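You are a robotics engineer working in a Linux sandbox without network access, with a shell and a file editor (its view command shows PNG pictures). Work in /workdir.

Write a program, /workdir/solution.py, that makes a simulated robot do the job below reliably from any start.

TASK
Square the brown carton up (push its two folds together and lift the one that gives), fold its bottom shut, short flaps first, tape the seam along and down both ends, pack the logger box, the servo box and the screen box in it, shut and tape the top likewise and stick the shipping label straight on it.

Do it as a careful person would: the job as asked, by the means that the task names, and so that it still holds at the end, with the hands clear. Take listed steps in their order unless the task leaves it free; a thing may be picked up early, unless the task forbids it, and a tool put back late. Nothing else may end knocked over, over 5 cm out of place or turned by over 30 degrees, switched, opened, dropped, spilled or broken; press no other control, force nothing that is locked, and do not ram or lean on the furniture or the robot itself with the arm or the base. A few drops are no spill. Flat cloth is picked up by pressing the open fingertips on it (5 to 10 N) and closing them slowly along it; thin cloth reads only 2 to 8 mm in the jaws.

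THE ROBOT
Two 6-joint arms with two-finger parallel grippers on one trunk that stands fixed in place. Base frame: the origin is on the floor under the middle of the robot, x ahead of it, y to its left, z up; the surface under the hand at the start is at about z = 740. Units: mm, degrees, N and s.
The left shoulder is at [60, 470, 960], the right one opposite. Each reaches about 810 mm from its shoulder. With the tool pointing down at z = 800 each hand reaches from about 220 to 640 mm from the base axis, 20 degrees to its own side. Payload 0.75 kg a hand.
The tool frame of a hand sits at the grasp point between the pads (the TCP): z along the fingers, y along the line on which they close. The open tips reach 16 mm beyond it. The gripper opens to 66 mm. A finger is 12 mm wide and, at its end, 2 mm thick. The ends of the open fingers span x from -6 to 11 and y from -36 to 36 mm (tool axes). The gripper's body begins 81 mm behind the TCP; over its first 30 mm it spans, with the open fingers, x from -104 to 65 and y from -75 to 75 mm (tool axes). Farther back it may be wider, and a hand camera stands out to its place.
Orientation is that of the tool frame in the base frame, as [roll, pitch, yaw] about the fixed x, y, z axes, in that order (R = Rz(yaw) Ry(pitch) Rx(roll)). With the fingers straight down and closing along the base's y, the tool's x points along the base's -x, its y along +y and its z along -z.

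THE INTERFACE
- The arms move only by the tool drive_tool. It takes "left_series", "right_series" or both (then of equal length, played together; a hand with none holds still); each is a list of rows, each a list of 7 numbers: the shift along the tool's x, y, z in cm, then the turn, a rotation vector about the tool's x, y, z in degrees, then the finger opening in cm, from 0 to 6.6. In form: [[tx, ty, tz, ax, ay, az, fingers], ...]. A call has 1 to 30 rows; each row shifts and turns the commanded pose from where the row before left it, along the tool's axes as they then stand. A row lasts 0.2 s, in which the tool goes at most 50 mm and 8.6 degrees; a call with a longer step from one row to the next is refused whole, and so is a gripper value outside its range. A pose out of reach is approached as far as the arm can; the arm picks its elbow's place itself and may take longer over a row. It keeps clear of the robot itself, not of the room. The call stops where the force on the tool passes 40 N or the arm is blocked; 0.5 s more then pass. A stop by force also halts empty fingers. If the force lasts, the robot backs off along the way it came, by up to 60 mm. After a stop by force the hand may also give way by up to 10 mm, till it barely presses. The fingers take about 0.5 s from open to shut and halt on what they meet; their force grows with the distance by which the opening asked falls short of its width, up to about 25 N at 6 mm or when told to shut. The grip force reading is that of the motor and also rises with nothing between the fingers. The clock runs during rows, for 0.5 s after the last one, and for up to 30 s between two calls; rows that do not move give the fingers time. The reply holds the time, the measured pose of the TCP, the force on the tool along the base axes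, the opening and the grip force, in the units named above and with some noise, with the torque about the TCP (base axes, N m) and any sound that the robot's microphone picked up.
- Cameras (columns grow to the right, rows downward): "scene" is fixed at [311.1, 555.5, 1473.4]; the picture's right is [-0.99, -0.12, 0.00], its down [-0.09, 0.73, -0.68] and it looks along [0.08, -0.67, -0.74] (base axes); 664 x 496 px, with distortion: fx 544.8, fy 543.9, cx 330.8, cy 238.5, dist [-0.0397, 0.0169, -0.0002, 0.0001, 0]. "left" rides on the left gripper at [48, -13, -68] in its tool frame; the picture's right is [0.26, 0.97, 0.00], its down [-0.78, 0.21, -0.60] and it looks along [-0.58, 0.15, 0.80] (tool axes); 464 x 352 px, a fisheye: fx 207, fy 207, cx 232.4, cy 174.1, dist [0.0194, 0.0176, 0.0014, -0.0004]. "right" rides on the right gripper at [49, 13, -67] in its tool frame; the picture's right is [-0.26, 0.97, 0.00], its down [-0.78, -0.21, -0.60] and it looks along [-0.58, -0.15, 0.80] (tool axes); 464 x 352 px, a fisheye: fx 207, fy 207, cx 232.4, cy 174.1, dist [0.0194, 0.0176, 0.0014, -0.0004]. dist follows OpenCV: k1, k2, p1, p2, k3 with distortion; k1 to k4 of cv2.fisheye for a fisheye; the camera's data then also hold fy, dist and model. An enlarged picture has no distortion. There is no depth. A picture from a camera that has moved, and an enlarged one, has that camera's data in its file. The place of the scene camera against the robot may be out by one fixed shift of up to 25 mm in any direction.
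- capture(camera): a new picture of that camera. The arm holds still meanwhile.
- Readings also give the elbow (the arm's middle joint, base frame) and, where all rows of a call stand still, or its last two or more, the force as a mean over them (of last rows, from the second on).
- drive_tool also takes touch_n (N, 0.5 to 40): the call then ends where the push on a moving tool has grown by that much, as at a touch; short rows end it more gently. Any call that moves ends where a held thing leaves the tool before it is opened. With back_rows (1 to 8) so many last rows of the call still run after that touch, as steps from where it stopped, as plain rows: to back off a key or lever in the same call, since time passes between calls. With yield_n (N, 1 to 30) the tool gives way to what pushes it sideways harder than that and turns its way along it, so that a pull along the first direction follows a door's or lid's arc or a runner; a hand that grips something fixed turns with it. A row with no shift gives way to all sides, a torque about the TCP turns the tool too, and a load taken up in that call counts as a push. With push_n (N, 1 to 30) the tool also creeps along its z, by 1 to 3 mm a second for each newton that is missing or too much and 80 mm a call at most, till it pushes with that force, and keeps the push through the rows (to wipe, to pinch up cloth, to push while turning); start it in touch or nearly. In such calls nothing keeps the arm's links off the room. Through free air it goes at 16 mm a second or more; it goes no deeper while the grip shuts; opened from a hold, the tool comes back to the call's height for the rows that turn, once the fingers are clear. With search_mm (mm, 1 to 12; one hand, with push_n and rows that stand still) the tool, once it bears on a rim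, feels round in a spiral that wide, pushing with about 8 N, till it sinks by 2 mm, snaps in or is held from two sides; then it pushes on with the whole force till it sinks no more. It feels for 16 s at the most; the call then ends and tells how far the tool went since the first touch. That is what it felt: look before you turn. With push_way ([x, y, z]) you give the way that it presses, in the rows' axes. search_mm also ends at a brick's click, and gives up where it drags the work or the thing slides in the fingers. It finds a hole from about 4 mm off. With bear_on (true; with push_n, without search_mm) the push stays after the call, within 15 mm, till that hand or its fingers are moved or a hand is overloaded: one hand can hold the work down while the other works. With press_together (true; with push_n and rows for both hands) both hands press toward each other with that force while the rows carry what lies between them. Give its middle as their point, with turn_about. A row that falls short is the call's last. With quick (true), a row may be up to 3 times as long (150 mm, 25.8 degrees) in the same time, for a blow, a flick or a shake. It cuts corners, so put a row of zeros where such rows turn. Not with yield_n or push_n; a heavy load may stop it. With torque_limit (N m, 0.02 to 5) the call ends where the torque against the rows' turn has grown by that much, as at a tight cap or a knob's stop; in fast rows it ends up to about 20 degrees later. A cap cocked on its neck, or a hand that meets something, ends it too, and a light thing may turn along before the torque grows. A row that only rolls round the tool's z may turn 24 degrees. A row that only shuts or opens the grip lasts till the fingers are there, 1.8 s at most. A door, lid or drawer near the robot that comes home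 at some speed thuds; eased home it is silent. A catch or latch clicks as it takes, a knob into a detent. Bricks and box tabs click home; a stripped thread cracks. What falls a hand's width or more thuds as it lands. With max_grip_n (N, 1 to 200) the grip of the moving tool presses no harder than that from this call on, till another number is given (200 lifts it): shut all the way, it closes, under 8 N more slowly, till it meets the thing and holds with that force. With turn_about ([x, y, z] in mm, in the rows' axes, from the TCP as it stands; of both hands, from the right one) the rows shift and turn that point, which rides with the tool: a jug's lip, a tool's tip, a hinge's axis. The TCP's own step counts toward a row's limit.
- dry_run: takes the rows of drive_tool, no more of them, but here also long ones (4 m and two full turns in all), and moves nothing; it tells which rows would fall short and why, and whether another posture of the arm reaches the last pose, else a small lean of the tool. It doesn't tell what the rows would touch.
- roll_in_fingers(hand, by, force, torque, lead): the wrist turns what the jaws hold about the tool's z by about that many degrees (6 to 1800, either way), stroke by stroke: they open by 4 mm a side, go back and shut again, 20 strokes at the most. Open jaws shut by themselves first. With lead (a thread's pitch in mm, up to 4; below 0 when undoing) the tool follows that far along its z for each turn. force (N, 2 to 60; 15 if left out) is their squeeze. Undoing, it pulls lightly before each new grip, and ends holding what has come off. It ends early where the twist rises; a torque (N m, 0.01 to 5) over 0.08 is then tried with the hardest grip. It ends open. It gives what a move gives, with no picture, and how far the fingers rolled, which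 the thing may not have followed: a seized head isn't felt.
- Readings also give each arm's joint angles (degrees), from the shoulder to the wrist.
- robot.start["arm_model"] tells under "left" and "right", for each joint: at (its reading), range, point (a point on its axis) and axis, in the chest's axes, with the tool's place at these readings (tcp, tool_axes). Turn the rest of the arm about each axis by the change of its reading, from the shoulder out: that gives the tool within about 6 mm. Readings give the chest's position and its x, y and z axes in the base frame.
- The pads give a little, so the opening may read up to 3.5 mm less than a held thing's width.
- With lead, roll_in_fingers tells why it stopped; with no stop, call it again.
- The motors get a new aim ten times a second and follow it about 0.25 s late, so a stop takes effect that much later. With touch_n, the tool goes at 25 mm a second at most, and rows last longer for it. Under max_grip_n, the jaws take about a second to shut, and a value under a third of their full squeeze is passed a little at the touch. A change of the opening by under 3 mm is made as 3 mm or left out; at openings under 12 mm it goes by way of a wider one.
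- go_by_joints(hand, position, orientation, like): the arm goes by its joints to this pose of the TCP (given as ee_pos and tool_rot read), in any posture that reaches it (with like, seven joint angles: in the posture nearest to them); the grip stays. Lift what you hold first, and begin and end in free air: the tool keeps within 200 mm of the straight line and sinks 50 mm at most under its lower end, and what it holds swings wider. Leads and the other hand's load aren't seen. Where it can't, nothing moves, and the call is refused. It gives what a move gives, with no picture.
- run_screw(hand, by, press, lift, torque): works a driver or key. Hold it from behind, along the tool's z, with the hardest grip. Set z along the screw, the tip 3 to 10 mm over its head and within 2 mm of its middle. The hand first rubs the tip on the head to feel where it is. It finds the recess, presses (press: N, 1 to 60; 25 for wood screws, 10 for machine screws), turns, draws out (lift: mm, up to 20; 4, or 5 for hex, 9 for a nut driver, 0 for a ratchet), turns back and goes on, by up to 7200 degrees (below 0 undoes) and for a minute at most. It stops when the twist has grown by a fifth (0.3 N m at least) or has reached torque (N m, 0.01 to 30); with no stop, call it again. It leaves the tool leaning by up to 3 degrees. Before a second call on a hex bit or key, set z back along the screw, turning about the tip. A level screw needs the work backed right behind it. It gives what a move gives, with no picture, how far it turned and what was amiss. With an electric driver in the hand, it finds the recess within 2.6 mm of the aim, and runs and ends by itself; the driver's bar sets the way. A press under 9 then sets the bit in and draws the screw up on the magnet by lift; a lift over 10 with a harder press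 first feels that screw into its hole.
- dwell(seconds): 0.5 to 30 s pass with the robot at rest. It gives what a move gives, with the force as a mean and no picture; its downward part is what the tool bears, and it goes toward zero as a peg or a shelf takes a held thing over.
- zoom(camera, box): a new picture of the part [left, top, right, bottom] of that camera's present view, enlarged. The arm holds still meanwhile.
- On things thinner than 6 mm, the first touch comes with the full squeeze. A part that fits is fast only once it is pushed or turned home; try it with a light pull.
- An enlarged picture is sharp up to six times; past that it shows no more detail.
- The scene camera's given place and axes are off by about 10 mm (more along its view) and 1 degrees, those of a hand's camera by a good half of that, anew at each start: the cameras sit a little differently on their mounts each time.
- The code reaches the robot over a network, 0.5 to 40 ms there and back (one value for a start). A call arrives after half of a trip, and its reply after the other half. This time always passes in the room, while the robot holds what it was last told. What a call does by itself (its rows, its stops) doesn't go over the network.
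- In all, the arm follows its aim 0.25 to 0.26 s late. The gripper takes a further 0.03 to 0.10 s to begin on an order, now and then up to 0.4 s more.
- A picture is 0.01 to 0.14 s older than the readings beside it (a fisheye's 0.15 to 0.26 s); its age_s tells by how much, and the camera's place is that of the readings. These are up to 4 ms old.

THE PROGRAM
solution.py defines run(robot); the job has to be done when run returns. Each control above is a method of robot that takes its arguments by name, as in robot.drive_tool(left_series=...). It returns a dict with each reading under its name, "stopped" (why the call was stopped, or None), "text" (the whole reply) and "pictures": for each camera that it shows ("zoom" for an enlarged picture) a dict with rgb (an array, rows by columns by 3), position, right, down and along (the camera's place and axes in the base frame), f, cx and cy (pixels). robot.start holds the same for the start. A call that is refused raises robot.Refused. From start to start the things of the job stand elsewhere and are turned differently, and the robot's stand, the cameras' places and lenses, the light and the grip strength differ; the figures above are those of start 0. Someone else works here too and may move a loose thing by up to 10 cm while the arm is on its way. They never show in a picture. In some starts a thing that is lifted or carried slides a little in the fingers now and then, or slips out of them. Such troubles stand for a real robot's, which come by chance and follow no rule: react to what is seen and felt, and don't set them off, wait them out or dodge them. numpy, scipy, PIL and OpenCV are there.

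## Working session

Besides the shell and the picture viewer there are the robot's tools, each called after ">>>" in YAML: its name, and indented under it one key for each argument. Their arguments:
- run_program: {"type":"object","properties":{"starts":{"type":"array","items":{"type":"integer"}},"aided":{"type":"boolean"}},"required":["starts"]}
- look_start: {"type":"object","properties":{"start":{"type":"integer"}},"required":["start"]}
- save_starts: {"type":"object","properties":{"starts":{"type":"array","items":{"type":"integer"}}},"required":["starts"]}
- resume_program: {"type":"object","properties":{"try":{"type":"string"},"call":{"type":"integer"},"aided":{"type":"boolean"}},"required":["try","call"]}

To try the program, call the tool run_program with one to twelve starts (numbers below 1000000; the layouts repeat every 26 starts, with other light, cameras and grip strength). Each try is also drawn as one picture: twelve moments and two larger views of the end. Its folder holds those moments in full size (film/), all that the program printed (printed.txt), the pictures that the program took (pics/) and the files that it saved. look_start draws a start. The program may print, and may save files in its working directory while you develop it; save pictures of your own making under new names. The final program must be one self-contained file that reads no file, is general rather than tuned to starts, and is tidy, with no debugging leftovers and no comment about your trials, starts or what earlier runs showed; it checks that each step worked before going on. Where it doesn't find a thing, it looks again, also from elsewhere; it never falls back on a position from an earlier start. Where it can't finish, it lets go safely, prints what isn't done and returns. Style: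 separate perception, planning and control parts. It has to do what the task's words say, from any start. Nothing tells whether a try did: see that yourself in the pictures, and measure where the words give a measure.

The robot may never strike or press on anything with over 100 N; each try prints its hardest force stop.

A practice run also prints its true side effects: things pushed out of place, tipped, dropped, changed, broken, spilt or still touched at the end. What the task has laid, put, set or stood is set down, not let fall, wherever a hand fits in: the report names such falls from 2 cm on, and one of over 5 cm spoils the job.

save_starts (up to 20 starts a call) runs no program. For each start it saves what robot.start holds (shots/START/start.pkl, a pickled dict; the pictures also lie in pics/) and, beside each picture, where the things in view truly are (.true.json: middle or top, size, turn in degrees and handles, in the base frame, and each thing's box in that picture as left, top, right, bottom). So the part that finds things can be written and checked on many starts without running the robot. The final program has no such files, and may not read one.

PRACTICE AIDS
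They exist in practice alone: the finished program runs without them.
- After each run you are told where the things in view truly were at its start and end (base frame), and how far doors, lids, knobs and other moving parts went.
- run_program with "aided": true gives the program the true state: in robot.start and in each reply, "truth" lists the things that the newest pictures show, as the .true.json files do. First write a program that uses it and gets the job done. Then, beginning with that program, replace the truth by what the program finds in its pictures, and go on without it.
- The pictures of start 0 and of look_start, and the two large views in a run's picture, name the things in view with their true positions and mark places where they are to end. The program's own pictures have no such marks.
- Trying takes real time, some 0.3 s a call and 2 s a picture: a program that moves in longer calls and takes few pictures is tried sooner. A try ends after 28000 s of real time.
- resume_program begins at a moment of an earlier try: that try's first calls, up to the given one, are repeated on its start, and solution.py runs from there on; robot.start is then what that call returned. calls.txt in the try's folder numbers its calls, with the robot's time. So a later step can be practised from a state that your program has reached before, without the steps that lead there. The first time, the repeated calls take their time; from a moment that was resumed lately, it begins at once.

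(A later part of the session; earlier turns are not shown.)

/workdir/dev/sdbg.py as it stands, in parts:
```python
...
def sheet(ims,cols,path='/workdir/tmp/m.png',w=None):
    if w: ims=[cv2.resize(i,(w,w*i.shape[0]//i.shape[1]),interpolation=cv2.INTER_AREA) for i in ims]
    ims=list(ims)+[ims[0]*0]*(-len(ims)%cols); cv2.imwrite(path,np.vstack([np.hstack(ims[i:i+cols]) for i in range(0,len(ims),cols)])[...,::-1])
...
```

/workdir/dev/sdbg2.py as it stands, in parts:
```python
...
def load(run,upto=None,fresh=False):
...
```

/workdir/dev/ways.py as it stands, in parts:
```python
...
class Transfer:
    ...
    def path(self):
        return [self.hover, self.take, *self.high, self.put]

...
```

```bash
cd /workdir && sed -n 330,640p dev/job2.py; cat dev/har.py; cat solution.py
```

```text
        up = start.R[2] * cosd(roll) + end.R[2] * sind(roll)
        out = {s: unit(wall) * SIGN[s] * np.sign(end.R[1] @ wall) for s in SIDES}
        grips = {s: finger(point + out[s] * (norm(wall) + 1), axes(-out[s] * cosd(8) - up * sind(8), x=-up)) for s in SIDES}
        hands = lambda carton, gap=0: {s: carton @ (grips[s] + out[s] * gap) for s in SIDES}
        way = [start + Z * 30] + [start.toward(end, k / 8) + Z * (30 + 25 * sind(180 * k / 8)) for k in range(1, 9)]
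        press = lambda poses: {s: ([-p.R @ out[s] * 10 for p in poses], TIP) for s in SIDES}
        for s in SIDES:
            self.enter(s, [hands(start, 45)[s] + Z * 60] + [hands(p)[s] for p in (start, *way, end)], grip)
        self.move(hands(start, 14))
        self.trim(*SIDES)
        self.move(hands(start), speed=30)
        self.move(hands(start), push=press([start]), wait=2)
        self.show('clamped') #dbg
        self.move({s: [hands(p)[s] for p in way] for s in SIDES}, push=press(way), speed=100)
        self.show('up') #dbg
        self.move(hands(end), speed=40)
        self.ease(*SIDES)
        self.move(hands(end))
        self.move(hands(end, 25), speed=80)
        self.move({s: self[s].goal + Z * 90 for s in SIDES})

    def stand_up(self):
        carton = self.scene['carton']
        start = stand(carton.state, TABLE + BOARD) @ Pose(vec(cosd(carton.state[3]), 0, sind(carton.state[3])) * 75)
        end = Pose(desk(TABLE + 120.5).p, UPRIGHT)
        self.quarter_turn(start, end, 113.5 * X, vec(0, 0, 25), 66, 45)
        self.scene.set_carton(UPRIGHT, end.p[2], 0, (*end.p[:2], 0, 90, 0, 0, 0, 0))
        self.locate_carton()

    def opening(self):
        """Frame in the middle of the upper creases: x toward the far long wall, y along the seam."""
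        carton = self.scene['carton']
        return stand(carton.state, carton.level + 45.5)

    def approach(self, paths, grip):
        """Bring the hands to the start of their paths, given in the opening's frame, and see that the carton is still there."""
        for _ in range(3):
            for s, path in paths.items():
                self.enter(s, [self.opening() @ p for p in path], grip[s])
            if self.still_there('carton', *paths, doubt=.1):
                return self.opening()
            self.locate_carton()
        raise Failed('the carton does not stay in its place')

    def fold_flaps(self):
        """Fold the short flaps, and the near long flap over them so that it keeps them down."""
        carton = self.scene['carton']
        top = self.approach({s: [pinch(s, 160, 56, 110, 32, 38, 66)] + [pinch(s, *p) for p in PINCH] for s in SIDES}, dict.fromkeys(SIDES, 66))
        self.move({s: [top @ pinch(s, 160, 56, 70, 32, 38, 66), top @ pinch(s, *PINCH[0])] for s in SIDES})
        self.trim(*SIDES)
        for step in PINCH[1:]:
            if not self.follow({s: [top @ pinch(s, *step)] for s in SIDES}, speed=60, grip=dict.fromkeys(SIDES, step[5])):
                raise Failed('the short flaps jam')
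            if step[0] in (85, 63, 60, 56, 52): self.show(step[0]); self.flaps() #dbg
        press = lambda angle, lift=0: top @ iron(flap_point(-1, angle, a=25) + Z * lift, 20, 23)
        self.leave_pinch('left', top)
        carton.state[4:] = 40, 85, 0, 85
        self.enter('left', [press(39, 80) + top.R[:, 1] * 130, press(39, 30), press(39), press(90)], 66)
        self.move({'left': [press(39, 30), press(39, 10)]})
        self.trim('left')
        self.move({'left': press(41)}, push={'left': (-7 * Z, SOLE)}, speed=30, relax=False)
        self.show('held'); self.flaps() #dbg
        self.leave_pinch('right', top)
        self.follow({'left': [press(angle) for angle in range(50, 91, 10)]}, speed=60)
        self.show('ironed'); self.flaps() #dbg
        self.call('dwell', seconds=15)
        self.ease('left')
        self.move({'left': [press(70), press(55), press(45, 10), press(45, 60)]}, speed=50)
        self.move({'left': press(45, 100) + top.R[:, 1] * 130})
        carton.state[4:] = 48, 80, 0, 80
        self.locate_carton()

    def leave_pinch(self, side, top):
        arm, out = self[side], SIGN[side] * top.R[:, 1]
        arm.ease()
        pose = arm.pose + arm.pose.R[:, 1] * np.sign(arm.pose.R[2, 1]) * 22 + top.R @ vec(3, 0, 3)
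        self.move({side: pose}, grip={side: 56}, speed=50, wait=1)
        pose += top.R @ vec(15, 0, 6)
        self.move({side: pose}, speed=60)
        self.trim(side, tol=2, tries=1)
        self.move({side: [pose + out * 50 + Z * 3, pose + out * 120 + Z * 15, pose + out * 140 + Z * 100]}, speed=100)

    def carry(self, end, loaded=False):
        """Move the open carton by its far flap till its opening is at end."""
        arm, carton = self['right'], self.scene['carton']
        for _ in range(4):
            miss = self.opening().minus(end)
            if norm(miss[:3]) < 10 and abs(miss[5]) < 4:
                return
            lift = 4 if loaded else 10
            path, grasp = plan_carry(self.opening(), end, lift)
            self.park('left')
            top = self.approach({'right': [self.opening().inv() @ p for p in path]}, {'right': 36})
            path, grasp = plan_carry(top, end, lift)
            self.move({'right': path[1] + Z * 45})
            self.trim('right')
            self.move({'right': path[1]}, speed=80)
            self.trim('right')
            self.fingers(5, right=1)
            self.log('pinched', arm.gap, arm.squeeze) #dbg
            arm.load = (.09, grasp.local(-45 * Z))
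            self.move({'right': path[2:-1]}, speed=80)
            self.trim('right', free=[Z])
            arm.load = (0, Z)
            self.move({'right': path[-1]}, speed=40)
            self.fingers(right=30)
            self.move({'right': path[-1] + Z * 80}, speed=100)
            carton.state[:3] = *end.p[:2], atand(end.R[1, 0], end.R[0, 0])
            self.locate_carton()
        raise Failed('the carton does not come to its place')

    def shut_long_flaps(self):
        """Fold both long flaps down and leave the left hand on them."""
        upright = axes(-Z, x=-Y)
        pin = lambda angle, off=0: finger(flap_point(-1, angle, 55, -40, off), across(40), -2)
        hook = lambda angle, off=0: finger(flap_point(1, angle, 59, 70, off), upright, 18 * upright[0, 1])
        hold = lambda x, lift=0: iron(vec(x, -40, 2 + lift))
        top = self.approach({'left': [pin(45, 20) + Z * 100, pin(45), pin(90), hold(38)], 'right': [hook(0, 10) + Z * 100, hook(0), hook(45), hook(90)]},
                            {'left': 0, 'right': 36})
        near, far = self.scene['carton'].state[[4, 6]]
        self.move({'left': top @ pin(min(near, 45), 14), 'right': top @ hook(0, 10) + Z * 30})
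        self.trim(*SIDES)
        self.follow({'left': [top @ pin(angle) for angle in range(45, 91, 15)]}, speed=40)
        self.move({'left': None}, push={'left': (-8 * Z, TIP)}, wait=1, relax=False)
        self.show('pinned'); self.flaps() #dbg
        self.move({'right': top @ hook(0, 10)}, speed=60)
        self.follow({'right': [top @ hook(angle) for angle in range(0, 91, 10)]}, speed=50)
        self.move({'right': None}, push={'right': (-8 * Z, TIP)}, wait=1, relax=False)
        self.show('both'); self.flaps() #dbg
        self.ease('left')
        self.move({'left': top @ pin(90, 30)}, speed=60)
        self.move({'left': [top @ hold(-30, 25), top @ hold(38, 20)]}, grip={'left': 66}, speed=100)
        self.trim('left')
        self.move({'left': top @ hold(38)}, push={'left': (-10 * Z, SOLE)}, speed=30, relax=False)
        self.ease('right')
        self.move({'right': [self['right'].goal + Z * 40, self['right'].goal + Z * 130 + top.R[:, 0] * 90]}, speed=80)
        self.scene['carton'].state[4:] = 90
        self.show('left only'); self.flaps() #dbg
        self.scene.track('carton', self.look_from('right', top.p, 20, 300, 55), doubt=.3)
        self.compare('carton') #dbg

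    def take_gun(self):
        arm, gun = self['right'], self.scene['tape gun']
        for _ in range(3):
            self.enter('right', [stand(gun.state, TABLE + 29) @ GUN_GRASP + Z * z for z in (110, 0)], 44)
            if self.still_there('tape gun', 'right', doubt=.3):
                break
            self.locate('tape gun', ['right'])
        self.gun_grasp = grasp = stand(gun.state, TABLE + 29) @ GUN_GRASP
        self.move({'right': grasp + Z * 45})
        self.trim('right')
        self.move({'right': grasp}, speed=50)
        self.trim('right')
        self.fingers(4, right=0)
        self.log('gap', arm.gap); self.look('right') #dbg
        arm.load = (.33, GUN_HELD.at(25, -5, 0))
        self.move({'right': grasp + Z * 150}, speed=50)
        self.gun = GUN_HELD
        self.peek() #dbg

    def roller(self, top):
        return top.local((self['right'].pose @ self.gun).at(ROLLER))

    def roll(self, top, steps, speed=70):
        """Lead the gun's roller through (along, height, pitch, facing, force) in one go."""
        poses = [top @ rolling(*step[:3]) @ self.gun.inv() for step in steps]
        pushes = [-top.R @ vec(0, cosd(facing), sind(facing)) * force for *_, facing, force in steps]
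        if not self.move({'right': poses}, push={'right': (pushes, self.gun.at(ROLLER))}, speed=speed, relax=False):
            raise Failed('the tape gun is stopped')
        self['right'].fix[:3] -= .6 * top.R[:, 0] * self.roller(top)[0]
        self.log('roll', np.array(steps[-1], float), self.roller(top), self['right'].force, self['right'].error[3:]) #dbg

    def tape(self):
        """Roll tape up the far end, along the seam and down the near end, while the left hand keeps the carton down."""
        left, right, top = self['left'], self['right'], self.opening()
        hold = lambda x, a, lift=0: top @ iron(vec(x, a, 2 + lift))
        over = lambda a, z, pitch, x=0: top @ (rolling(a, z, pitch) + X * x) @ self.gun.inv()
        self.move({'right': [right.goal + Z * 110, over(60, 140, 20, 110), over(140, 70, 40, 50), over(145, 20, 72), over(138, -49, 78)]}, speed=120)
        self.trim('right')
        self.peek() #dbg
        self.roll(top, [(131, -49, 78, 0, 0), (125, -49, 79, 0, 10), (125, -48, 79, 0, 10), (125, -6, 79, 0, 11), (123, 6, 79, 30, 11),
                        (116, 12, 79, 60, 11), (105, 13.3, 79, 90, 11), (45, 13.3, 78, 90, 11)], 50)
        self.peek() #dbg
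        left.ease()
        self.move({'left': left.pose + Z * 25}, speed=50)
        self.move({'left': [hold(-70, -40, 30), hold(-70, 70, 30)]}, speed=120)
        self.roll(top, [(-75, 13.3, 78, 90, 11)])
        self.move({'left': hold(25, 70, 20)}, speed=120)
        self.trim('left')
        self.move({'left': hold(25, 70)}, push={'left': (-12 * Z, SOLE)}, speed=30, relax=False)
        self.peek() #dbg
        self.roll(top, [(-95, 10, 68, 90, 10)])
        level, a = self.roller(top)[2], -100
        while self.roller(top)[2] > level - 3.5 and self.roller(top)[1] > -130:
            a -= 4
            self.roll(top, [(a, 10, 68, 90, 10)])
        self.peek() #dbg
        _, a, z = self.roller(top)
        slip = np.degrees((np.interp(level - z, [1, 3, 5, 7, 12], [-111, -114, -117, -120, -125]) - a) / 196)
        self.log('slip', slip) #dbg
        self.gun = GUN_HELD @ Pose().turned(Z * slip, GUN_HELD.local(np.zeros(3)))
        self.roll(top, [(-126, 4, 58, 110, 5), (-129, -4, 47, 110, 4), (-128, -14, 43, 130, 4), (-125, -16, 43, 180, 9), (-121, -52, 43, 180, 11)], 50)
        self.peek() #dbg
        for pitch in (48, 52, 56, 60):
            self.roll(top, [(-121, -52, pitch, 180, 8)])
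            if 'snap' in self.reply['text']:
                break
        self.peek() #dbg
        right.ease()
        self.gun = GUN_HELD
        self.move({'right': [over(-155, -46, 50), over(-155, 50, 52)]}, speed=100)
        left.ease()
        self.move({'left': left.pose + Z * 70}, speed=100)
        self.park('left')

    def return_gun(self):
        arm, grasp = self['right'], self.gun_grasp
        hang = lambda angle: grasp + 190 * (Z * sind(angle) - grasp.R[:, 0] * (1 - cosd(angle)))
        self.move({'right': [hang(HANG) + Z * 120, hang(HANG) + Z * 20]}, speed=130)
        self.trim('right')
        self.peek() #dbg
        self.move({'right': [hang(HANG * k / 4) for k in range(4, -1, -1)]}, speed=50)
        arm.load = (0, Z)
        self.move({'right': None})
        self.fingers(right=44)
        self.move({'right': grasp + Z * 130}, speed=100)
        if not self.scene.track('tape gun', [self.look('right')], (14, 10, 6, 4, 3, 2)):
            self.locate('tape gun')
        self.compare('tape gun') #dbg

    def turn_over(self):
        carton = self.scene['carton']
        self.locate_carton()
        upended = stand((345, 0, -85), TABLE + 113.5) @ Pose(R=turn(-90 * X))
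        self.quarter_turn(self.opening() - Z * 45.5, upended, 78.5 * X, vec(0, -20, 22), 46, 15)
        self.scene.set_carton(turn(-90 * X) @ UPRIGHT, upended.p[2], 0, (345, 0, -85, 90, 90, 90, 90, 90))
        self.locate_carton()
        start = stand(self.scene['carton'].state, upended.p[2]) @ Pose(R=turn(-90 * X))
        end = stand((345, 0, -85), TABLE + 47.3) @ Pose(R=turn(180 * X))
        self.quarter_turn(start, end, 78.5 * X, vec(0, 0, -25), 40, 45)
        self.scene.set_carton(UPRIGHT, end.p[2], 90, (345, 0, -85, 90, 0, 0, 0, 0))
        self.locate_carton()

    def pack(self, name):
        for _ in range(4):
            way = plan_packing(name, self.box(name), self.opening(), self.scene.blocks(name, 'carton'))
            if way is None:
                self.stage(lambda n: n == name and not plan_packing(n, self.box(n), self.opening(), self.scene.blocks(n, 'carton')), WORK)
            elif self.carry_box(name, way):
                self.scene.known.discard(name)
                self.look(way.side); self.compare(name); self.flaps() #dbg
                return
            else:
                self.locate(name)
        raise Failed(f'the {name} does not go into the carton')

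    def take_label(self):
        label = self.scene['label']
        grasp = lambda back=0, z=0: stand(label.state, TABLE + 75) @ finger(vec(-40 - back, 0, z), axes(X * cosd(10) - Z * sind(10), x=Y))
        self.park('left')
        self.locate('label', ['right'])
        self.compare('label') #dbg
        self.enter('right', [grasp(45, 20), grasp(), grasp(0, 100)], 24)
        self.look('right') #dbg
        self.move({'right': grasp(30)})
        self.trim('right')
        self.move({'right': grasp()}, speed=40)
        self.trim('right')
        self.fingers(5, right=0)
        self.move({'right': [grasp(0, 12), grasp(20, 60), grasp(40, 110)]}, speed=60)
        self.look('right'); self.in_hand('label', 'right') #dbg

    def stick_label(self, x=31):
        top = self.opening()
        lay = lambda a, z, pitch: top @ finger(vec(x, a, z + 1.75), axes(Y * cosd(pitch) - Z * sind(pitch), x=-X))
        press = lambda a, z=0, across_seam=0: top @ finger(vec(x + across_seam, a, z + 2.5), turn(-25 * Z) @ across(40), -2)
        path = [lay(-32, 90, 10), lay(-32, 50, 10), lay(-34, 38, 12), lay(-38, 22, 20), lay(-41, 10, 25)]
        self.held['right'] = [(0, 0, 60, 45)]
        self.enter('right', path)
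        self.held['right'] = ()
        self.look('right'); self.in_hand('label', 'right') #dbg
        for pose in path[1:]:
            self.move({'right': pose}, speed=40)
            self.trim('right', tries=1)
        self.enter('left', [press(50, 80), press(38), press(-38)], 0)
        self.look('left'); self.look('right') #dbg

        def dab(a, across_seam=0):
            self.move({'left': press(a, 12, across_seam)}, speed=80)
            self.trim('left', tries=1)
            self.move({'left': press(a, 0, across_seam)}, push={'left': (-9 * Z, TIP)}, speed=30, wait=3, relax=False)

        def lift():
            self.ease('left')
            self.move({'left': self['left'].goal + Z * 15}, speed=60)
        dab(38)
        lift()
        dab(5)
        self.move({'right': lay(-41, 12, 25)}, grip={'right': 10}, wait=3)
        self.move({'right': lay(-75, 12, 25)}, speed=30)
        self.move({'right': lay(-110, 70, 25)}, speed=80)
        self.park('right')
        lift()
        for a, across_seam in ((-38, 0), (-45, -26), (-45, 26), (0, 26), (45, 26), (45, -26), (0, -26)):
            dab(a, across_seam)
            lift()
        self.move({'left': press(0, 110)})
        self.look('left'); self.label_truth(top) #dbg
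        self.park('left')
"""development harness: logs, truth, resume"""
import pickle, glob, os, time, traceback, sys
from job2 import *
np.set_printoptions(precision=1, suppress=True, linewidth=220)
def f0(a): return '['+' '.join(f'{x:.0f}' for x in a)+']'
def f1(a): return '['+' '.join(f'{x:.1f}' for x in a)+']'
TN={'label':'shipping label','tape gun':'red tape gun'}
WALLS=('front','right','back','left')
class Dev(Job):
    def __init__(s,robot):
        s.n=0; s.truth={}; s.fresh=set(); s.at=0; s.f=open('log.txt','a',buffering=1); s.t0=time.time()
        if robot.start.get('clock',1)>1:
            s.robot,s.reply=robot,robot.start; best=1e9
            st=os.getcwd().split('_start')[-1].split('_')[0]
            for f in sorted(glob.glob(f'/workdir/runs/*_start{st}/key_*.pkl'),key=os.path.getmtime)[-150:]:
                k=pickle.load(open(f,'rb')); d=abs(k[0]-s.reply['clock'])*.02+np.abs(k[1]-s.key()).sum()*.1
                if d<=best: best,g=d,f
            s.__dict__.update(pickle.load(open(g.replace('key_','state_'),'rb')))
            for a in s.arms.values(): a.read(robot.start)
            s.log('resumed',g,round(best,2))
        else: super().__init__(robot)
        s.upd(robot.start)
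    def key(s): return np.r_[s.reply['left_ee_pos'],s.reply['right_ee_pos']]
    def save(s,tag):
        s.log('SAVED',tag,'call',s.n)
        pickle.dump((s.reply['clock'],s.key()),open(f'key_{tag}.pkl','wb'))
        pickle.dump({k:v for k,v in s.__dict__.items() if k not in('robot','reply','f','t0')},open(f'state_{tag}.pkl','wb'))
    def log(s,*a): print(f"[{s.n} {s.reply['clock']:.0f}s]",*[f1(x) if isinstance(x,np.ndarray) and x.ndim==1 else f'{x:.2f}' if isinstance(x,float) else x for x in a],file=s.f)
    def upd(s,r):
        if r.get('truth'): s.fresh={t['name'] for t in r['truth']}
        for t in r.get('truth',[]) or []: s.truth[t['name']]=t
    def call(s,name,**k):
        s.n+=1; r=super().call(name,**k); s.upd(r)
        if r.get('stopped'): s.log('STOP',r['stopped'][:110])
        for l in r['text'].split('\n'):
            if any(w in l for w in('sound','heard','microph','short','out of reach')): s.log('>>',l[:160])
        return r
    def look(s,side):
        v=super().look(side); v.n=s.n
        with open('views.pkl','ab') as f: pickle.dump(dict(n=s.n,side=side,raw=cv2.imencode('.png',v.raw)[1],q=v.q,gap=v.gap,other=v.other,truth={n:s.truth[n] for n in s.fresh},
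              things={n:(t.shape,t.state.copy(),t.spread.copy(),t.level,t.turns) for n,t in s.scene.things.items()}),f)
        return v
    def keep(s,tag,x): pickle.dump(s.eyes,open('eyes.pkl','wb')); s.log(*[f'{h} {f1(s[h].errors)} {f1(s.eyes[h].shift)}' for h in SIDES])
    def show(s,tag='',*hs): s.log(tag,*[f'| {h[0].upper()} {f0(s[h].pose.p)} e{f0(s[h].error)} F{f0(s[h].force)} g{s[h].gap:.0f}' for h in hs or SIDES])
    def now(s,n): return s.truth.get('brown carton '+n,{}).get('now',np.nan)
    def true_carton(s):
        T={n:s.truth[n] for n in s.fresh}
        nm=[('brown carton' if (w,p)==('front','wall') else f'brown carton {w} {p}') for w in WALLS for p in('wall','bottom flap','top flap')]
        th=[T[n]['now'] if 'back' not in n else 180-T[n]['now'] for n in nm[3::3] if n in T]
        if not th or sum(n in T for n in nm)<4: return None,'?'
        fl=[T.get(n,{}).get('now',0) for n in nm[1::3]+nm[2::3]]
        S=carton_slabs(th[0],fl); A=np.array([x[0].p for x,n in zip(S,nm) if n in T]); B=np.array([T[n]['centre'] for n in nm if n in T])
        R=Rotation.align_vectors(B-B.mean(0),A-A.mean(0))[0].as_matrix(); P=Pose(B.mean(0)-R@A.mean(0),R)
        g=lambda L:' '.join(f"{T[n]['now']:.0f}" if n in T else '-' for n in L)
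        fw=P.at(-75*cosd(th[0]),0,-75*sind(th[0]))
        return P,f"c{f1(P.p)} fw{f0(fw)} u{atand(R[1,0],R[0,0]):.1f}/{R[2,0]:.2f} vz{R[2,1]:.2f} th{th[0]:.1f} bot {g(nm[1::3])} top {g(nm[2::3])}"
    def flaps(s):
        if s.truth:
            if not any('carton' in n for n in s.fresh): s.call('capture',camera='scene')
            s.log('   true',s.true_carton()[1])
    def compare(s,name):
        t=s.scene[name]; k=s.truth.get(TN.get(name,name)); tr=''
        if name=='carton': tr=s.true_carton()[1] if s.truth else ''
        elif k:
            yaw=k['yaw']+(90 if name=='label' or (name in BOXES and k['size'][1]>k['size'][0]) else 0)
            tr=f"err {f1(np.r_[t.state[:2]-k['centre'][:2],wrap(t.state[2]-yaw,360 if name=='tape gun' else 180)])} z{k['centre'][2]:.0f} t{k.get('tilt')}"+('' if TN.get(name,name) in s.fresh else ' (old)')
        s.log('  see',name,t.state,f'share {t.share:.2f}',tr)
    def in_hand(s,name,side):
        k=s.truth.get(TN.get(name,name))
        if k: s.log('  in hand',name,s[side].pose.local(vec(*k['centre'])),'tilt',k.get('tilt'),'gap',s[side].gap,'' if TN.get(name,name) in s.fresh else '(old)')
    def peek(s):
        s.look('right')
        if not s.truth: return
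        s.call('capture',camera='scene')
        t=s.truth['red tape gun']; P=s['right'].pose; p=P.local(vec(*t['centre'])); d=P.local(vec(*t['handles'][0]))-p
        pv=atand(-d[2],d[0]); ip=atand(-d[1],np.hypot(d[0],d[2]))-10.5
        J=Pose(p,turn(Y*(pv-37.5))@GUN_HELD.R@turn(Z*ip)); G=s.opening().inv()@P@J
        s.log(f"   gun p{f0(p)} pv{pv:.0f} ip{ip:.1f} roller{f0(G.at(ROLLER))} ph{atand(-G.R[2,0],G.R[1,0]):.0f} gap{s['right'].gap:.0f}",s.true_carton()[1])
    def label_truth(s,top):
        if s.truth:
            s.call('capture',camera='scene'); t=s.truth['shipping label']; P=s.true_carton()[0]
            s.log('label',P.local(vec(*t['centre'])),'yaw',wrap(t['yaw']-atand(P.R[1,0],P.R[0,0]),90),t['tilt'],t['foot_top_z'])
    def go(s,last=99):
        steps=s.steps(); ok='ok'
        try:
            while s.at<min(last,len(steps)):
                s.log('=====',steps[s.at][0]); steps[s.at][1](); s.at+=1; s.save(s.at)
        except Failed as e: ok=f'FAILED {steps[s.at][0]}: {e}'; s.log(ok)
        except Exception: ok='CRASH '+traceback.format_exc()[-300:]; s.log(traceback.format_exc())
        print(ok,f"| {s.n} calls {s.reply['clock']:.0f}s sim {time.time()-s.t0:.0f}s real")
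import sys; sys.path.insert(0,'/workdir/dev')
from har import *
def run(robot): Dev(robot).go()
```

```bash
cd /workdir && ls runs | tail -8; sed -n '/taking the tape gun/,/turning the carton over/p' runs/096_start8/log.txt | cut -c1-170 | head -70; cat tmp/g1.py; cat tmp/tp.py; cat dev/sdbg2.py dev/sdbg.py tmp/v.py
```

```text
094_start25
094_start8
095_start0
095_start25
095_start8
096_start0
096_start13
096_start8
[447 604s] ===== taking the tape gun
[447 604s] enter right 59 [-3.1 28.8 84.6 0.0 66.6 -4.8]
[452 610s]   see tape gun [573.9 -475.9 1.9] share 0.70 err [1.9 0.1 0.9] z769 t0
[461 623s] gap 21.90
[467 629s]    gun p[-35 19 28] pv40 ip-0.3 roller[499 54 -111] ph46 gap22 c[331.6 -157.2 861.2] fw[285 -99 861] u-142.4/0.00 vz-1.00 th91.2 bot 89 90 90 90 top 4 - - 0
[467 629s] SAVED 8 call 467
[467 629s] ===== taping the bottom
[475 642s]    gun p[-35 16 31] pv40 ip-1.1 roller[-17 133 -48] ph79 gap22 c[331.5 -157.1 861.1] fw[285 -99 861] u-142.4/0.00 vz-1.00 th91.2 bot 89 90 90 90 top 4 - - 0
[476 646s] >> heard: rip
[476 646s] roll [45.0 13.3 78.0 90.0 11.0] [-0.1 46.6 14.5] [12.8 5.9 5.3] [0.1 -0.6 0.6]
[479 647s]    gun p[-36 17 31] pv39 ip0.2 roller[-15 46 14] ph77 gap22 c[331.3 -157.1 861.1] fw[284 -99 861] u-142.5/0.00 vz-1.00 th91.2 bot 90 90 90 90 top 4 - - 0
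[482 654s] >> heard: rip, rip
[482 654s] roll [-75.0 13.3 78.0 90.0 11.0] [0.4 -72.8 15.2] [8.8 5.8 3.7] [0.1 -0.7 0.4]
[490 662s]    gun p[-37 17 31] pv39 ip0.2 roller[-11 -74 14] ph77 gap22 c[333.6 -160.0 861.2] fw[287 -102 861] u-142.5/0.00 vz-1.00 th91.2 bot 90 90 90 90 top 2 - - 0
[491 664s] >> heard: rip
[491 664s] roll [-95.0 10.0 68.0 90.0 10.0] [0.5 -91.1 15.2] [5.7 2.2 6.3] [0.5 -1.1 0.3]
[492 664s] >> heard: rip
[492 664s] roll [-104.0 10.0 68.0 90.0 10.0] [1.0 -100.8 15.6] [6.0 4.3 6.7] [0.5 -1.2 0.6]
[493 665s] roll [-108.0 10.0 68.0 90.0 10.0] [0.3 -105.4 15.4] [6.6 4.1 4.9] [0.4 -1.3 0.6]
[494 666s] roll [-112.0 10.0 68.0 90.0 10.0] [-0.1 -114.5 13.3] [4.3 2.9 -1.4] [-0.3 -0.0 0.0]
[495 667s] roll [-116.0 10.0 68.0 90.0 10.0] [0.6 -124.3 5.9] [8.2 4.6 -2.4] [-1.4 1.4 -0.5]
[498 668s]    gun p[-37 16 31] pv38 ip-0.7 roller[-10 -129 4] ph71 gap22 c[333.6 -160.0 861.1] fw[287 -101 861] u-142.5/0.00 vz-1.00 th91.2 bot 90 90 90 90 top 2 - - 0
[498 668s] slip 0.94
[499 672s] roll [-121.0 -52.0 43.0 180.0 11.0] [-0.8 -113.5 -38.8] [-2.4 -2.8 0.6] [1.4 -1.8 -0.3]
[502 673s]    gun p[-39 13 32] pv39 ip-4.2 roller[-12 -126 -51] ph46 gap22 c[333.6 -160.0 861.1] fw[287 -101 861] u-142.5/0.00 vz-1.00 th91.2 bot 90 90 90 90 top 2 - - 0
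[503 674s] >> heard: snap
[503 674s] roll [-121.0 -52.0 48.0 180.0 8.0] [-0.8 -113.1 -39.9] [-7.9 -5.4 -5.7] [1.2 -1.9 -0.2]
[506 675s]    gun p[-39 13 32] pv38 ip-4.5 roller[-11 -128 -52] ph51 gap22 c[333.6 -160.0 861.1] fw[287 -101 861] u-142.5/0.00 vz-1.00 th91.2 bot 90 90 90 90 top 2 - - 0
[510 682s] SAVED 9 call 510
[510 682s] ===== putting the tape gun back
[517 693s]    gun p[-38 17 30] pv40 ip-4.5 roller[532 79 -122] ph48 gap22 c[332.1 -158.0 861.3] fw[285 -99 861] u-142.6/0.00 vz-1.00 th91.2 bot 90 90 90 90 top - - - 0
[523 704s]   see tape gun [572.9 -476.8 1.2] share 0.69 err [1.9 0.2 1.2] z769 t0
[523 704s] SAVED 10 call 523
[523 704s] ===== turning the carton over
[788 1097s] ===== taking the tape gun
[788 1097s] enter right 59 [-3.0 28.7 84.8 0.0 66.5 -4.2]
[793 1102s]   see tape gun [572.7 -477.1 1.3] share 0.72 err [1.7 -0.1 1.3] z769 t0
[799 1112s] gap 21.80
[805 1118s]    gun p[-40 19 30] pv39 ip-0.7 roller[547 -10 -38] ph47 gap22 c[326.6 -107.3 787.1] fw[278 -50 787] u41.3/-0.00 vz1.00 th91.2 bot - - - - top 90 90 90 90
[805 1118s] SAVED 19 call 805
[805 1118s] ===== taping the top
[812 1130s]    gun p[-39 17 32] pv39 ip-0.8 roller[-12 135 -51] ph79 gap22 c[326.6 -107.3 787.1] fw[278 -50 787] u41.3/-0.00 vz1.00 th91.2 bot - - - - top 90 90 90 90
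[813 1134s] >> heard: rip, snap, rip, rip
[813 1134s] roll [45.0 13.3 78.0 90.0 11.0] [1.2 50.0 16.8] [12.3 7.0 4.6] [0.5 -1.4 1.1]
[816 1135s]    gun p[-40 20 32] pv39 ip2.7 roller[-10 59 13] ph74 gap22 c[326.6 -107.5 787.3] fw[278 -50 787] u41.4/-0.00 vz1.00 th91.2 bot - - - - top 90 90 90 90
[819 1142s] >> heard: rip, rip
[819 1142s] roll [-75.0 13.3 78.0 90.0 11.0] [-0.6 -69.9 17.6] [8.7 4.8 4.8] [0.9 -1.6 0.7]
[825 1148s]    gun p[-41 19 32] pv38 ip2.2 roller[-11 -62 13] ph74 gap22 c[326.7 -107.4 787.2] fw[278 -50 787] u41.4/0.00 vz1.00 th91.2 bot - - - - top 90 90 90 90
[826 1149s] >> heard: rip
[826 1149s] roll [-95.0 10.0 68.0 90.0 10.0] [-0.2 -88.5 16.0] [6.2 3.4 5.8] [0.9 -1.8 0.9]
[827 1150s] roll [-104.0 10.0 68.0 90.0 10.0] [-1.3 -98.5 16.1] [5.7 4.7 4.7] [1.0 -1.9 0.9]
[828 1151s] >> heard: rip
[828 1151s] roll [-108.0 10.0 68.0 90.0 10.0] [-0.7 -102.5 16.1] [6.4 4.8 4.3] [1.0 -1.8 1.0]
[829 1151s] roll [-112.0 10.0 68.0 90.0 10.0] [-0.2 -106.7 16.1] [5.8 4.9 4.7] [0.9 -1.8 0.9]
[830 1152s] roll [-116.0 10.0 68.0 90.0 10.0] [0.1 -110.7 16.0] [5.3 5.5 3.8] [0.9 -1.7 1.0]
[831 1153s] roll [-120.0 10.0 68.0 90.0 10.0] [0.2 -114.0 16.1] [5.6 4.7 4.5] [1.0 -1.8 0.9]
[832 1154s] roll [-124.0 10.0 68.0 90.0 10.0] [-0.3 -118.1 15.9] [5.1 5.0 5.3] [1.0 -1.8 1.0]
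[833 1154s] roll [-128.0 10.0 68.0 90.0 10.0] [1.9 -134.7 8.2] [1.9 2.1 -1.6] [-0.9 0.3 -0.1]
[836 1155s]    gun p[-42 16 33] pv38 ip-1.1 roller[-7 -138 0] ph70 gap22 c[326.6 -107.5 787.2] fw[278 -50 787] u41.3/0.00 vz1.00 th91.2 bot - - - - top 90 90 90 90
[836 1155s] slip 4.22
[837 1160s] roll [-121.0 -52.0 43.0 180.0 11.0] [4.7 -110.5 -41.0] [0.6 -3.5 2.1] [1.1 -1.8 -0.4]
[840 1160s]    gun p[-43 14 34] pv38 ip-2.8 roller[-5 -126 -60] ph48 gap22 c[326.6 -107.5 787.2] fw[278 -50 787] u41.3/0.00 vz1.00 th91.2 bot - - - - top 90 90 90 90
[841 1162s] >> heard: snap
[841 1162s] roll [-121.0 -52.0 48.0 180.0 8.0] [0.5 -109.6 -41.4] [-7.8 -4.8 -3.7] [1.3 -2.1 -0.2]
[844 1163s]    gun p[-43 13 33] pv38 ip-3.4 roller[-7 -130 -60] ph53 gap22 c[326.6 -107.5 787.2] fw[278 -50 787] u41.3/0.00 vz1.00 th91.2 bot - - - - top 90 90 90 90
[848 1171s] SAVED 20 call 848
[848 1171s] ===== putting the tape gun back
[854 1180s]    gun p[-43 19 31] pv39 ip-0.6 roller[575 26 -53] ph47 gap22 ?
[860 1191s]   see tape gun [579.0 -476.5 1.7] share 0.68 err [2.0 -0.5 0.7] z769 t0
[860 1191s] SAVED 21 call 860
import sys; sys.path.insert(0,'/workdir/dev')
from sdbg2 import *
np.set_printoptions(precision=2)
def shape(st):
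    x0,x1,y,hy,hz,r,dz=st[3:]
    F=stand(st,TABLE+29+dz)
    return [(F@Pose(((x0+x1)/2,y,0)),vec((x1-x0)/2-1.5*sind(2*a),hy-r+r*cosd(a),hz-r+r*sind(a)),'red') for a in (0,30,60,90)]+[(stand(st,TABLE+29)@p,h,'roll') for p,h,c in GUN_PARTS[1:-1]]
ims=[]
for run,ns in (('096_start0',(300,308)),('096_start8',(452,463,523))):
    eyes,V=load(run); sel=[v for v in V if v.side=='right' and (v.n in ns or v.n<70)]
    g=[v for v in V if v.n==ns[0]][0].things['tape gun'].state
    T=Thing(shape,[*g,-153,-23,-17,12,20,6,0],[3,3,1,5,5,2,2,2,2,1])
    print(fit(sel,[T],(8,6,4,3,2,2),slop=SLOP*.5),T.state,np.sqrt(np.diag(fit.last['cov']))[:10])
    ims+=[draw(v,[T]) for v in sel if v.n in ns]
sheet(ims,3,w=640)
"""unfolded picture of the seam: tp.py RUN n0 n1 (views between the calls), rim z"""
import sys; sys.path.insert(0,'/workdir/dev')
from sdbg2 import *
def unfold(v,top):
    s,x=np.meshgrid(np.arange(-200,200,1.),np.arange(-70,70,1.)); a=np.clip(s,-113.5,113.5); z=1.75-np.maximum(np.abs(s)-113.5,0)
    P=top.at(np.dstack([x,a,z])); n=np.where((np.abs(s)>113.5)[...,None],np.sign(s)[...,None]*top.R[:,1],Z); d=v.pose.p-P
    uv=v.pixels(P); ok=v.read(v.free,uv)*((n*d).sum(2)/np.linalg.norm(d,axis=2)>.15)
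    return np.uint8(np.clip(np.dstack([v.read(v.rgb[...,c],uv) for c in range(3)])*1.3,0,1)**.8*255*ok[...,None])
if __name__=='__main__':
  ims=[]
  for spec in sys.argv[1:]:
    run,a,b=spec.split(':'); eyes,V=load(run)
    for v in V:
        if int(a)<=v.n<=int(b):
            c=v.things['carton']; im=unfold(v,stand(c.state,c.level+45.5)); cv2.putText(im,f'{run} {v.n}',(2,12),0,.4,(255,255,255)); ims.append(im)
  sheet(ims,3,w=600)
from har import *
from sdbg import draw, sheet, classes
def load(run,upto=None,fresh=False):
    d=glob.glob(f'/workdir/runs/{run}')[0]; eyes=pickle.load(open(d+'/eyes.pkl','rb')) if os.path.exists(d+'/eyes.pkl') else pickle.load(open(sorted(glob.glob(d+'/state_*.pkl'))[0],'rb'))['eyes']; out=[]
    if fresh:
        for e in eyes.values(): e.shift=np.zeros(6); e.arm.errors=np.zeros(11); e.gain=np.ones(3)
    with open(d+'/views.pkl','rb') as f:
        while True:
            try: r=pickle.load(f)
            except EOFError: break
            if upto and r['n']>upto: break
            e=eyes[r['side']]; e.arm.q,e.arm.gap=r['q'],r['gap']; v=View(e,cv2.imdecode(r['raw'],1),r['other']); v.n,v.truth,v.things=r['n'],r['truth'],{n:Thing(*t) for n,t in r['things'].items()}; out.append(v)
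    return eyes,out
from see import *
import pickle
np.set_printoptions(precision=2,suppress=True,linewidth=200)
def draw(v,things,reach=3,k=2):
    im=cv2.resize((np.clip(v.rgb*1.2,0,1)**.8*255*(.6+.4*v.free[...,None])).astype(np.uint8),None,fx=k,fy=k,interpolation=cv2.INTER_CUBIC)
    parts=[t.blocks() for t in things]; c,f,h=(np.concatenate([p[i] for p in parts]) for i in range(3)); names=np.concatenate([p[3] for p in parts])
    b,pl,uv,out=outline(v,c,f,h,names)
    if len(b):
        off,good=edges(v,names[b],uv,out,reach)
        for u,o,g in zip(uv,off,good): cv2.circle(im,((u+.5)*k-.5).round().astype(int),1,(255,0,255) if not g else (0,255,255) if abs(o)<1 else (255,255,0),-1)
    return im
def sheet(ims,cols,path='/workdir/tmp/m.png',w=None):
    if w: ims=[cv2.resize(i,(w,w*i.shape[0]//i.shape[1]),interpolation=cv2.INTER_AREA) for i in ims]
    ims=list(ims)+[ims[0]*0]*(-len(ims)%cols); cv2.imwrite(path,np.vstack([np.hstack(ims[i:i+cols]) for i in range(0,len(ims),cols)])[...,::-1])
BOXES={'logger box':((120,55,40),'teal'),'servo box':((75,50,34),'blue'),'screen box':((80,50,30),'white')}
def true_things(T):
    a=vec(*T['brown carton back wall']['pivot'])-vec(*T['brown carton left wall']['centre'])
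    out=[Thing(lying_carton,[*T['brown carton']['centre'][:2],atand(a[1],a[0]),2],[50,50,20,.3])]
    for n,(size,k) in BOXES.items():
        t=T[n]; out.append(Thing(partial(box_shape,size,k),[*t['centre'][:2],t['yaw']+90*(t['size'][1]>t['size'][0])],[50,50,20]))
    return out
def load_set(st):
    D=pickle.load(open(f'/workdir/runs/007_start{st}/calib.pkl','rb')); views=[]; eyes={}
    for h in SIDES:
        d=[x for x in D['data'] if x['h']==h]; arm=Arm(h,d[0]['r']); e=eyes[h]=Eye(arm,d[0]['pic']); e.balance([x['pic']['rgb'] for x in d[:6]])
        for x in d: arm.read(x['r']); views.append(View(e,x['pic']['rgb']))
    return D['truth'],eyes,views
PAL=dict(mat=(0,90,0),dark=(40,40,40),card=(200,150,90),teal=(0,255,255),blue=(0,0,255),white=(255,255,255),roll=(255,120,0),red=(255,0,0))
def classes(v):
    im=np.full(v.rgb.shape,110,np.uint8)
    for k,c in PAL.items():
        if k in v.masks: im[v.masks[k]]=c
    return np.hstack([(np.clip(v.rgb*1.2,0,1)*255).astype(np.uint8),im])
import sys; sys.path.insert(0,'/workdir/dev')
from sdbg2 import *
eyes,V=load(sys.argv[1]); ns=[int(a) for a in sys.argv[2:]]
sel=[min(V,key=lambda v:abs(v.n-n)) for n in ns]; print([v.n for v in sel])
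sheet([draw(v,list(v.things.values())) for v in sel],min(3,len(sel)),w=600)
```

```bash
cd /workdir && cat > tmp/raw.py <<'E'
import sys; sys.path.insert(0,'/workdir/dev')
from sdbg2 import *
ims=[]
for spec in sys.argv[1:]:
    run,ns=spec.split(':'); eyes,V=load(run)
    for n in ns.split(','):
        v=min(V,key=lambda v:abs(v.n-int(n))); im=np.uint8(np.clip(v.rgb*1.2,0,1)**.8*255); im=cv2.resize(im,None,fx=1.4,fy=1.4,interpolation=cv2.INTER_CUBIC); cv2.putText(im,f'{run} {v.n} {v.eye.arm.side}',(2,14),0,.5,(255,255,255)); ims.append(im)
sheet(ims,min(3,len(ims)),w=620)
E
python tmp/raw.py 096_start8:463,466,474,478,501,505
```

```text
(no output)
```

View /workdir/tmp/m.png

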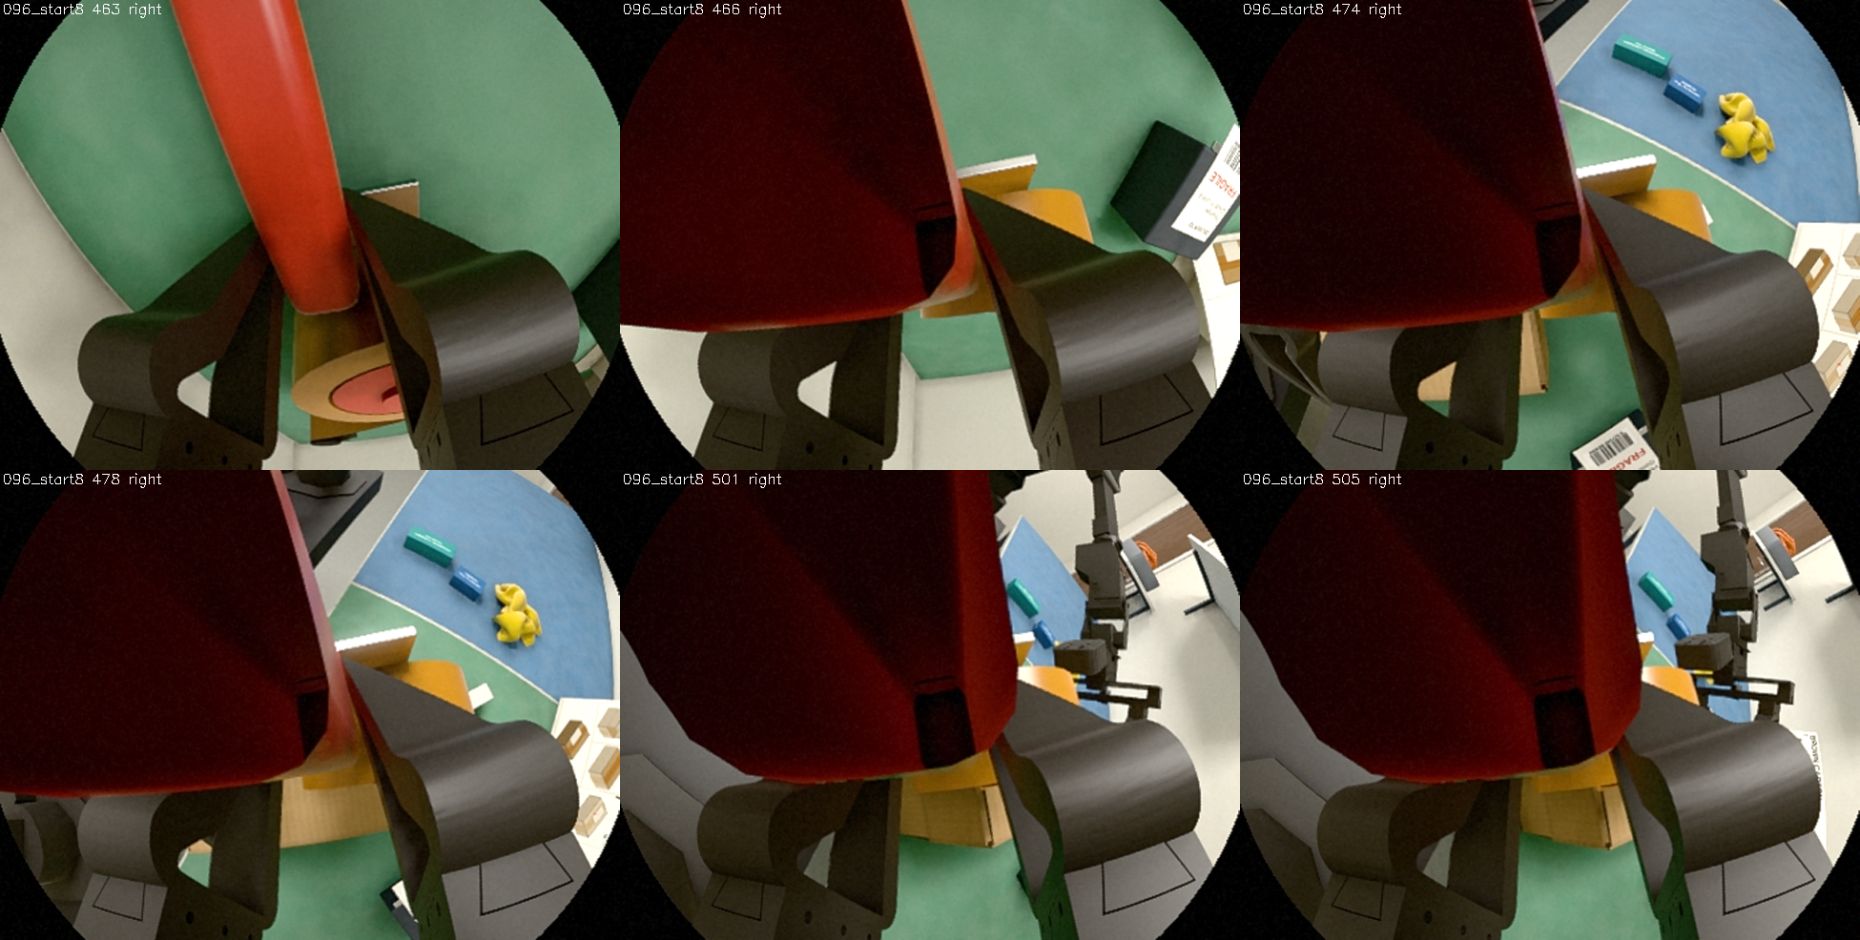

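```bash
cd /workdir && grep -n "see carton" runs/096_start8/log.txt | cut -c1-60 | tail -14; python tmp/raw.py 096_start8:526,529,863,866,870,560; ls runs/096_start8; ls runs/096_start8/film
```

```text
137:[415 566s]   see carton [333.6 -160.3 -52.9 92.0 48.0 83
144:[447 604s]   see carton [333.1 -158.9 -52.8 91.7 90.0 90
180:[529 710s]   see carton [333.5 -159.6 -52.5 91.4 86.0 90
185:[552 747s]   see carton [353.6 -0.0 -83.2 90.7 83.2 90.0
190:[575 786s]   see carton [345.4 -0.7 -84.9 89.3 0.1 0.9 0
194:[580 791s]   see carton [344.0 -0.3 -85.1 89.3 0.8 0.9 0
196:[594 813s]   see carton [326.8 2.3 -1.0 89.0 0.0 0.6 -1.
238:[680 944s]   see carton [326.0 2.2 -1.0 88.9 0.5 1.1 -1.
254:[724 1017s]   see carton [326.2 2.6 -0.9 88.9 49.8 80.3 
258:[729 1023s]   see carton [325.6 1.8 -0.6 88.9 49.8 80.3 
260:[748 1050s]   see carton [328.1 -107.9 -48.9 89.4 47.1 8
265:[756 1059s]   see carton [327.7 -108.6 -49.0 89.2 47.6 8
272:[788 1097s]   see carton [328.1 -108.0 -49.0 88.9 90.0 9
311:[866 1197s]   see carton [327.6 -109.0 -48.7 88.9 88.5 9
calls.txt
eyes.pkl
film
film.png
key_1.pkl
key_10.pkl
key_11.pkl
key_12.pkl
key_13.pkl
key_14.pkl
key_15.pkl
key_16.pkl
key_17.pkl
key_18.pkl
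key_19.pkl
key_2.pkl
key_20.pkl
key_21.pkl
key_22.pkl
key_23.pkl
key_24.pkl
key_3.pkl
key_4.pkl
key_5.pkl
key_6.pkl
key_7.pkl
key_8.pkl
key_9.pkl
log.txt
pics
printed.txt
solution.py
state_1.pkl
state_10.pkl
state_11.pkl
state_12.pkl
state_13.pkl
state_14.pkl
state_15.pkl
state_16.pkl
state_17.pkl
state_18.pkl
state_19.pkl
state_2.pkl
state_20.pkl
state_21.pkl
state_22.pkl
state_23.pkl
state_24.pkl
state_3.pkl
state_4.pkl
state_5.pkl
state_6.pkl
state_7.pkl
state_8.pkl
state_9.pkl
views.pkl
00_0s.png
01_72s.png
02_128s.png
03_255s.png
04_406s.png
05_642s.png
06_673s.png
07_855s.png
08_1057s.png
09_1155s.png
10_1180s.png
11_1312s.png
```

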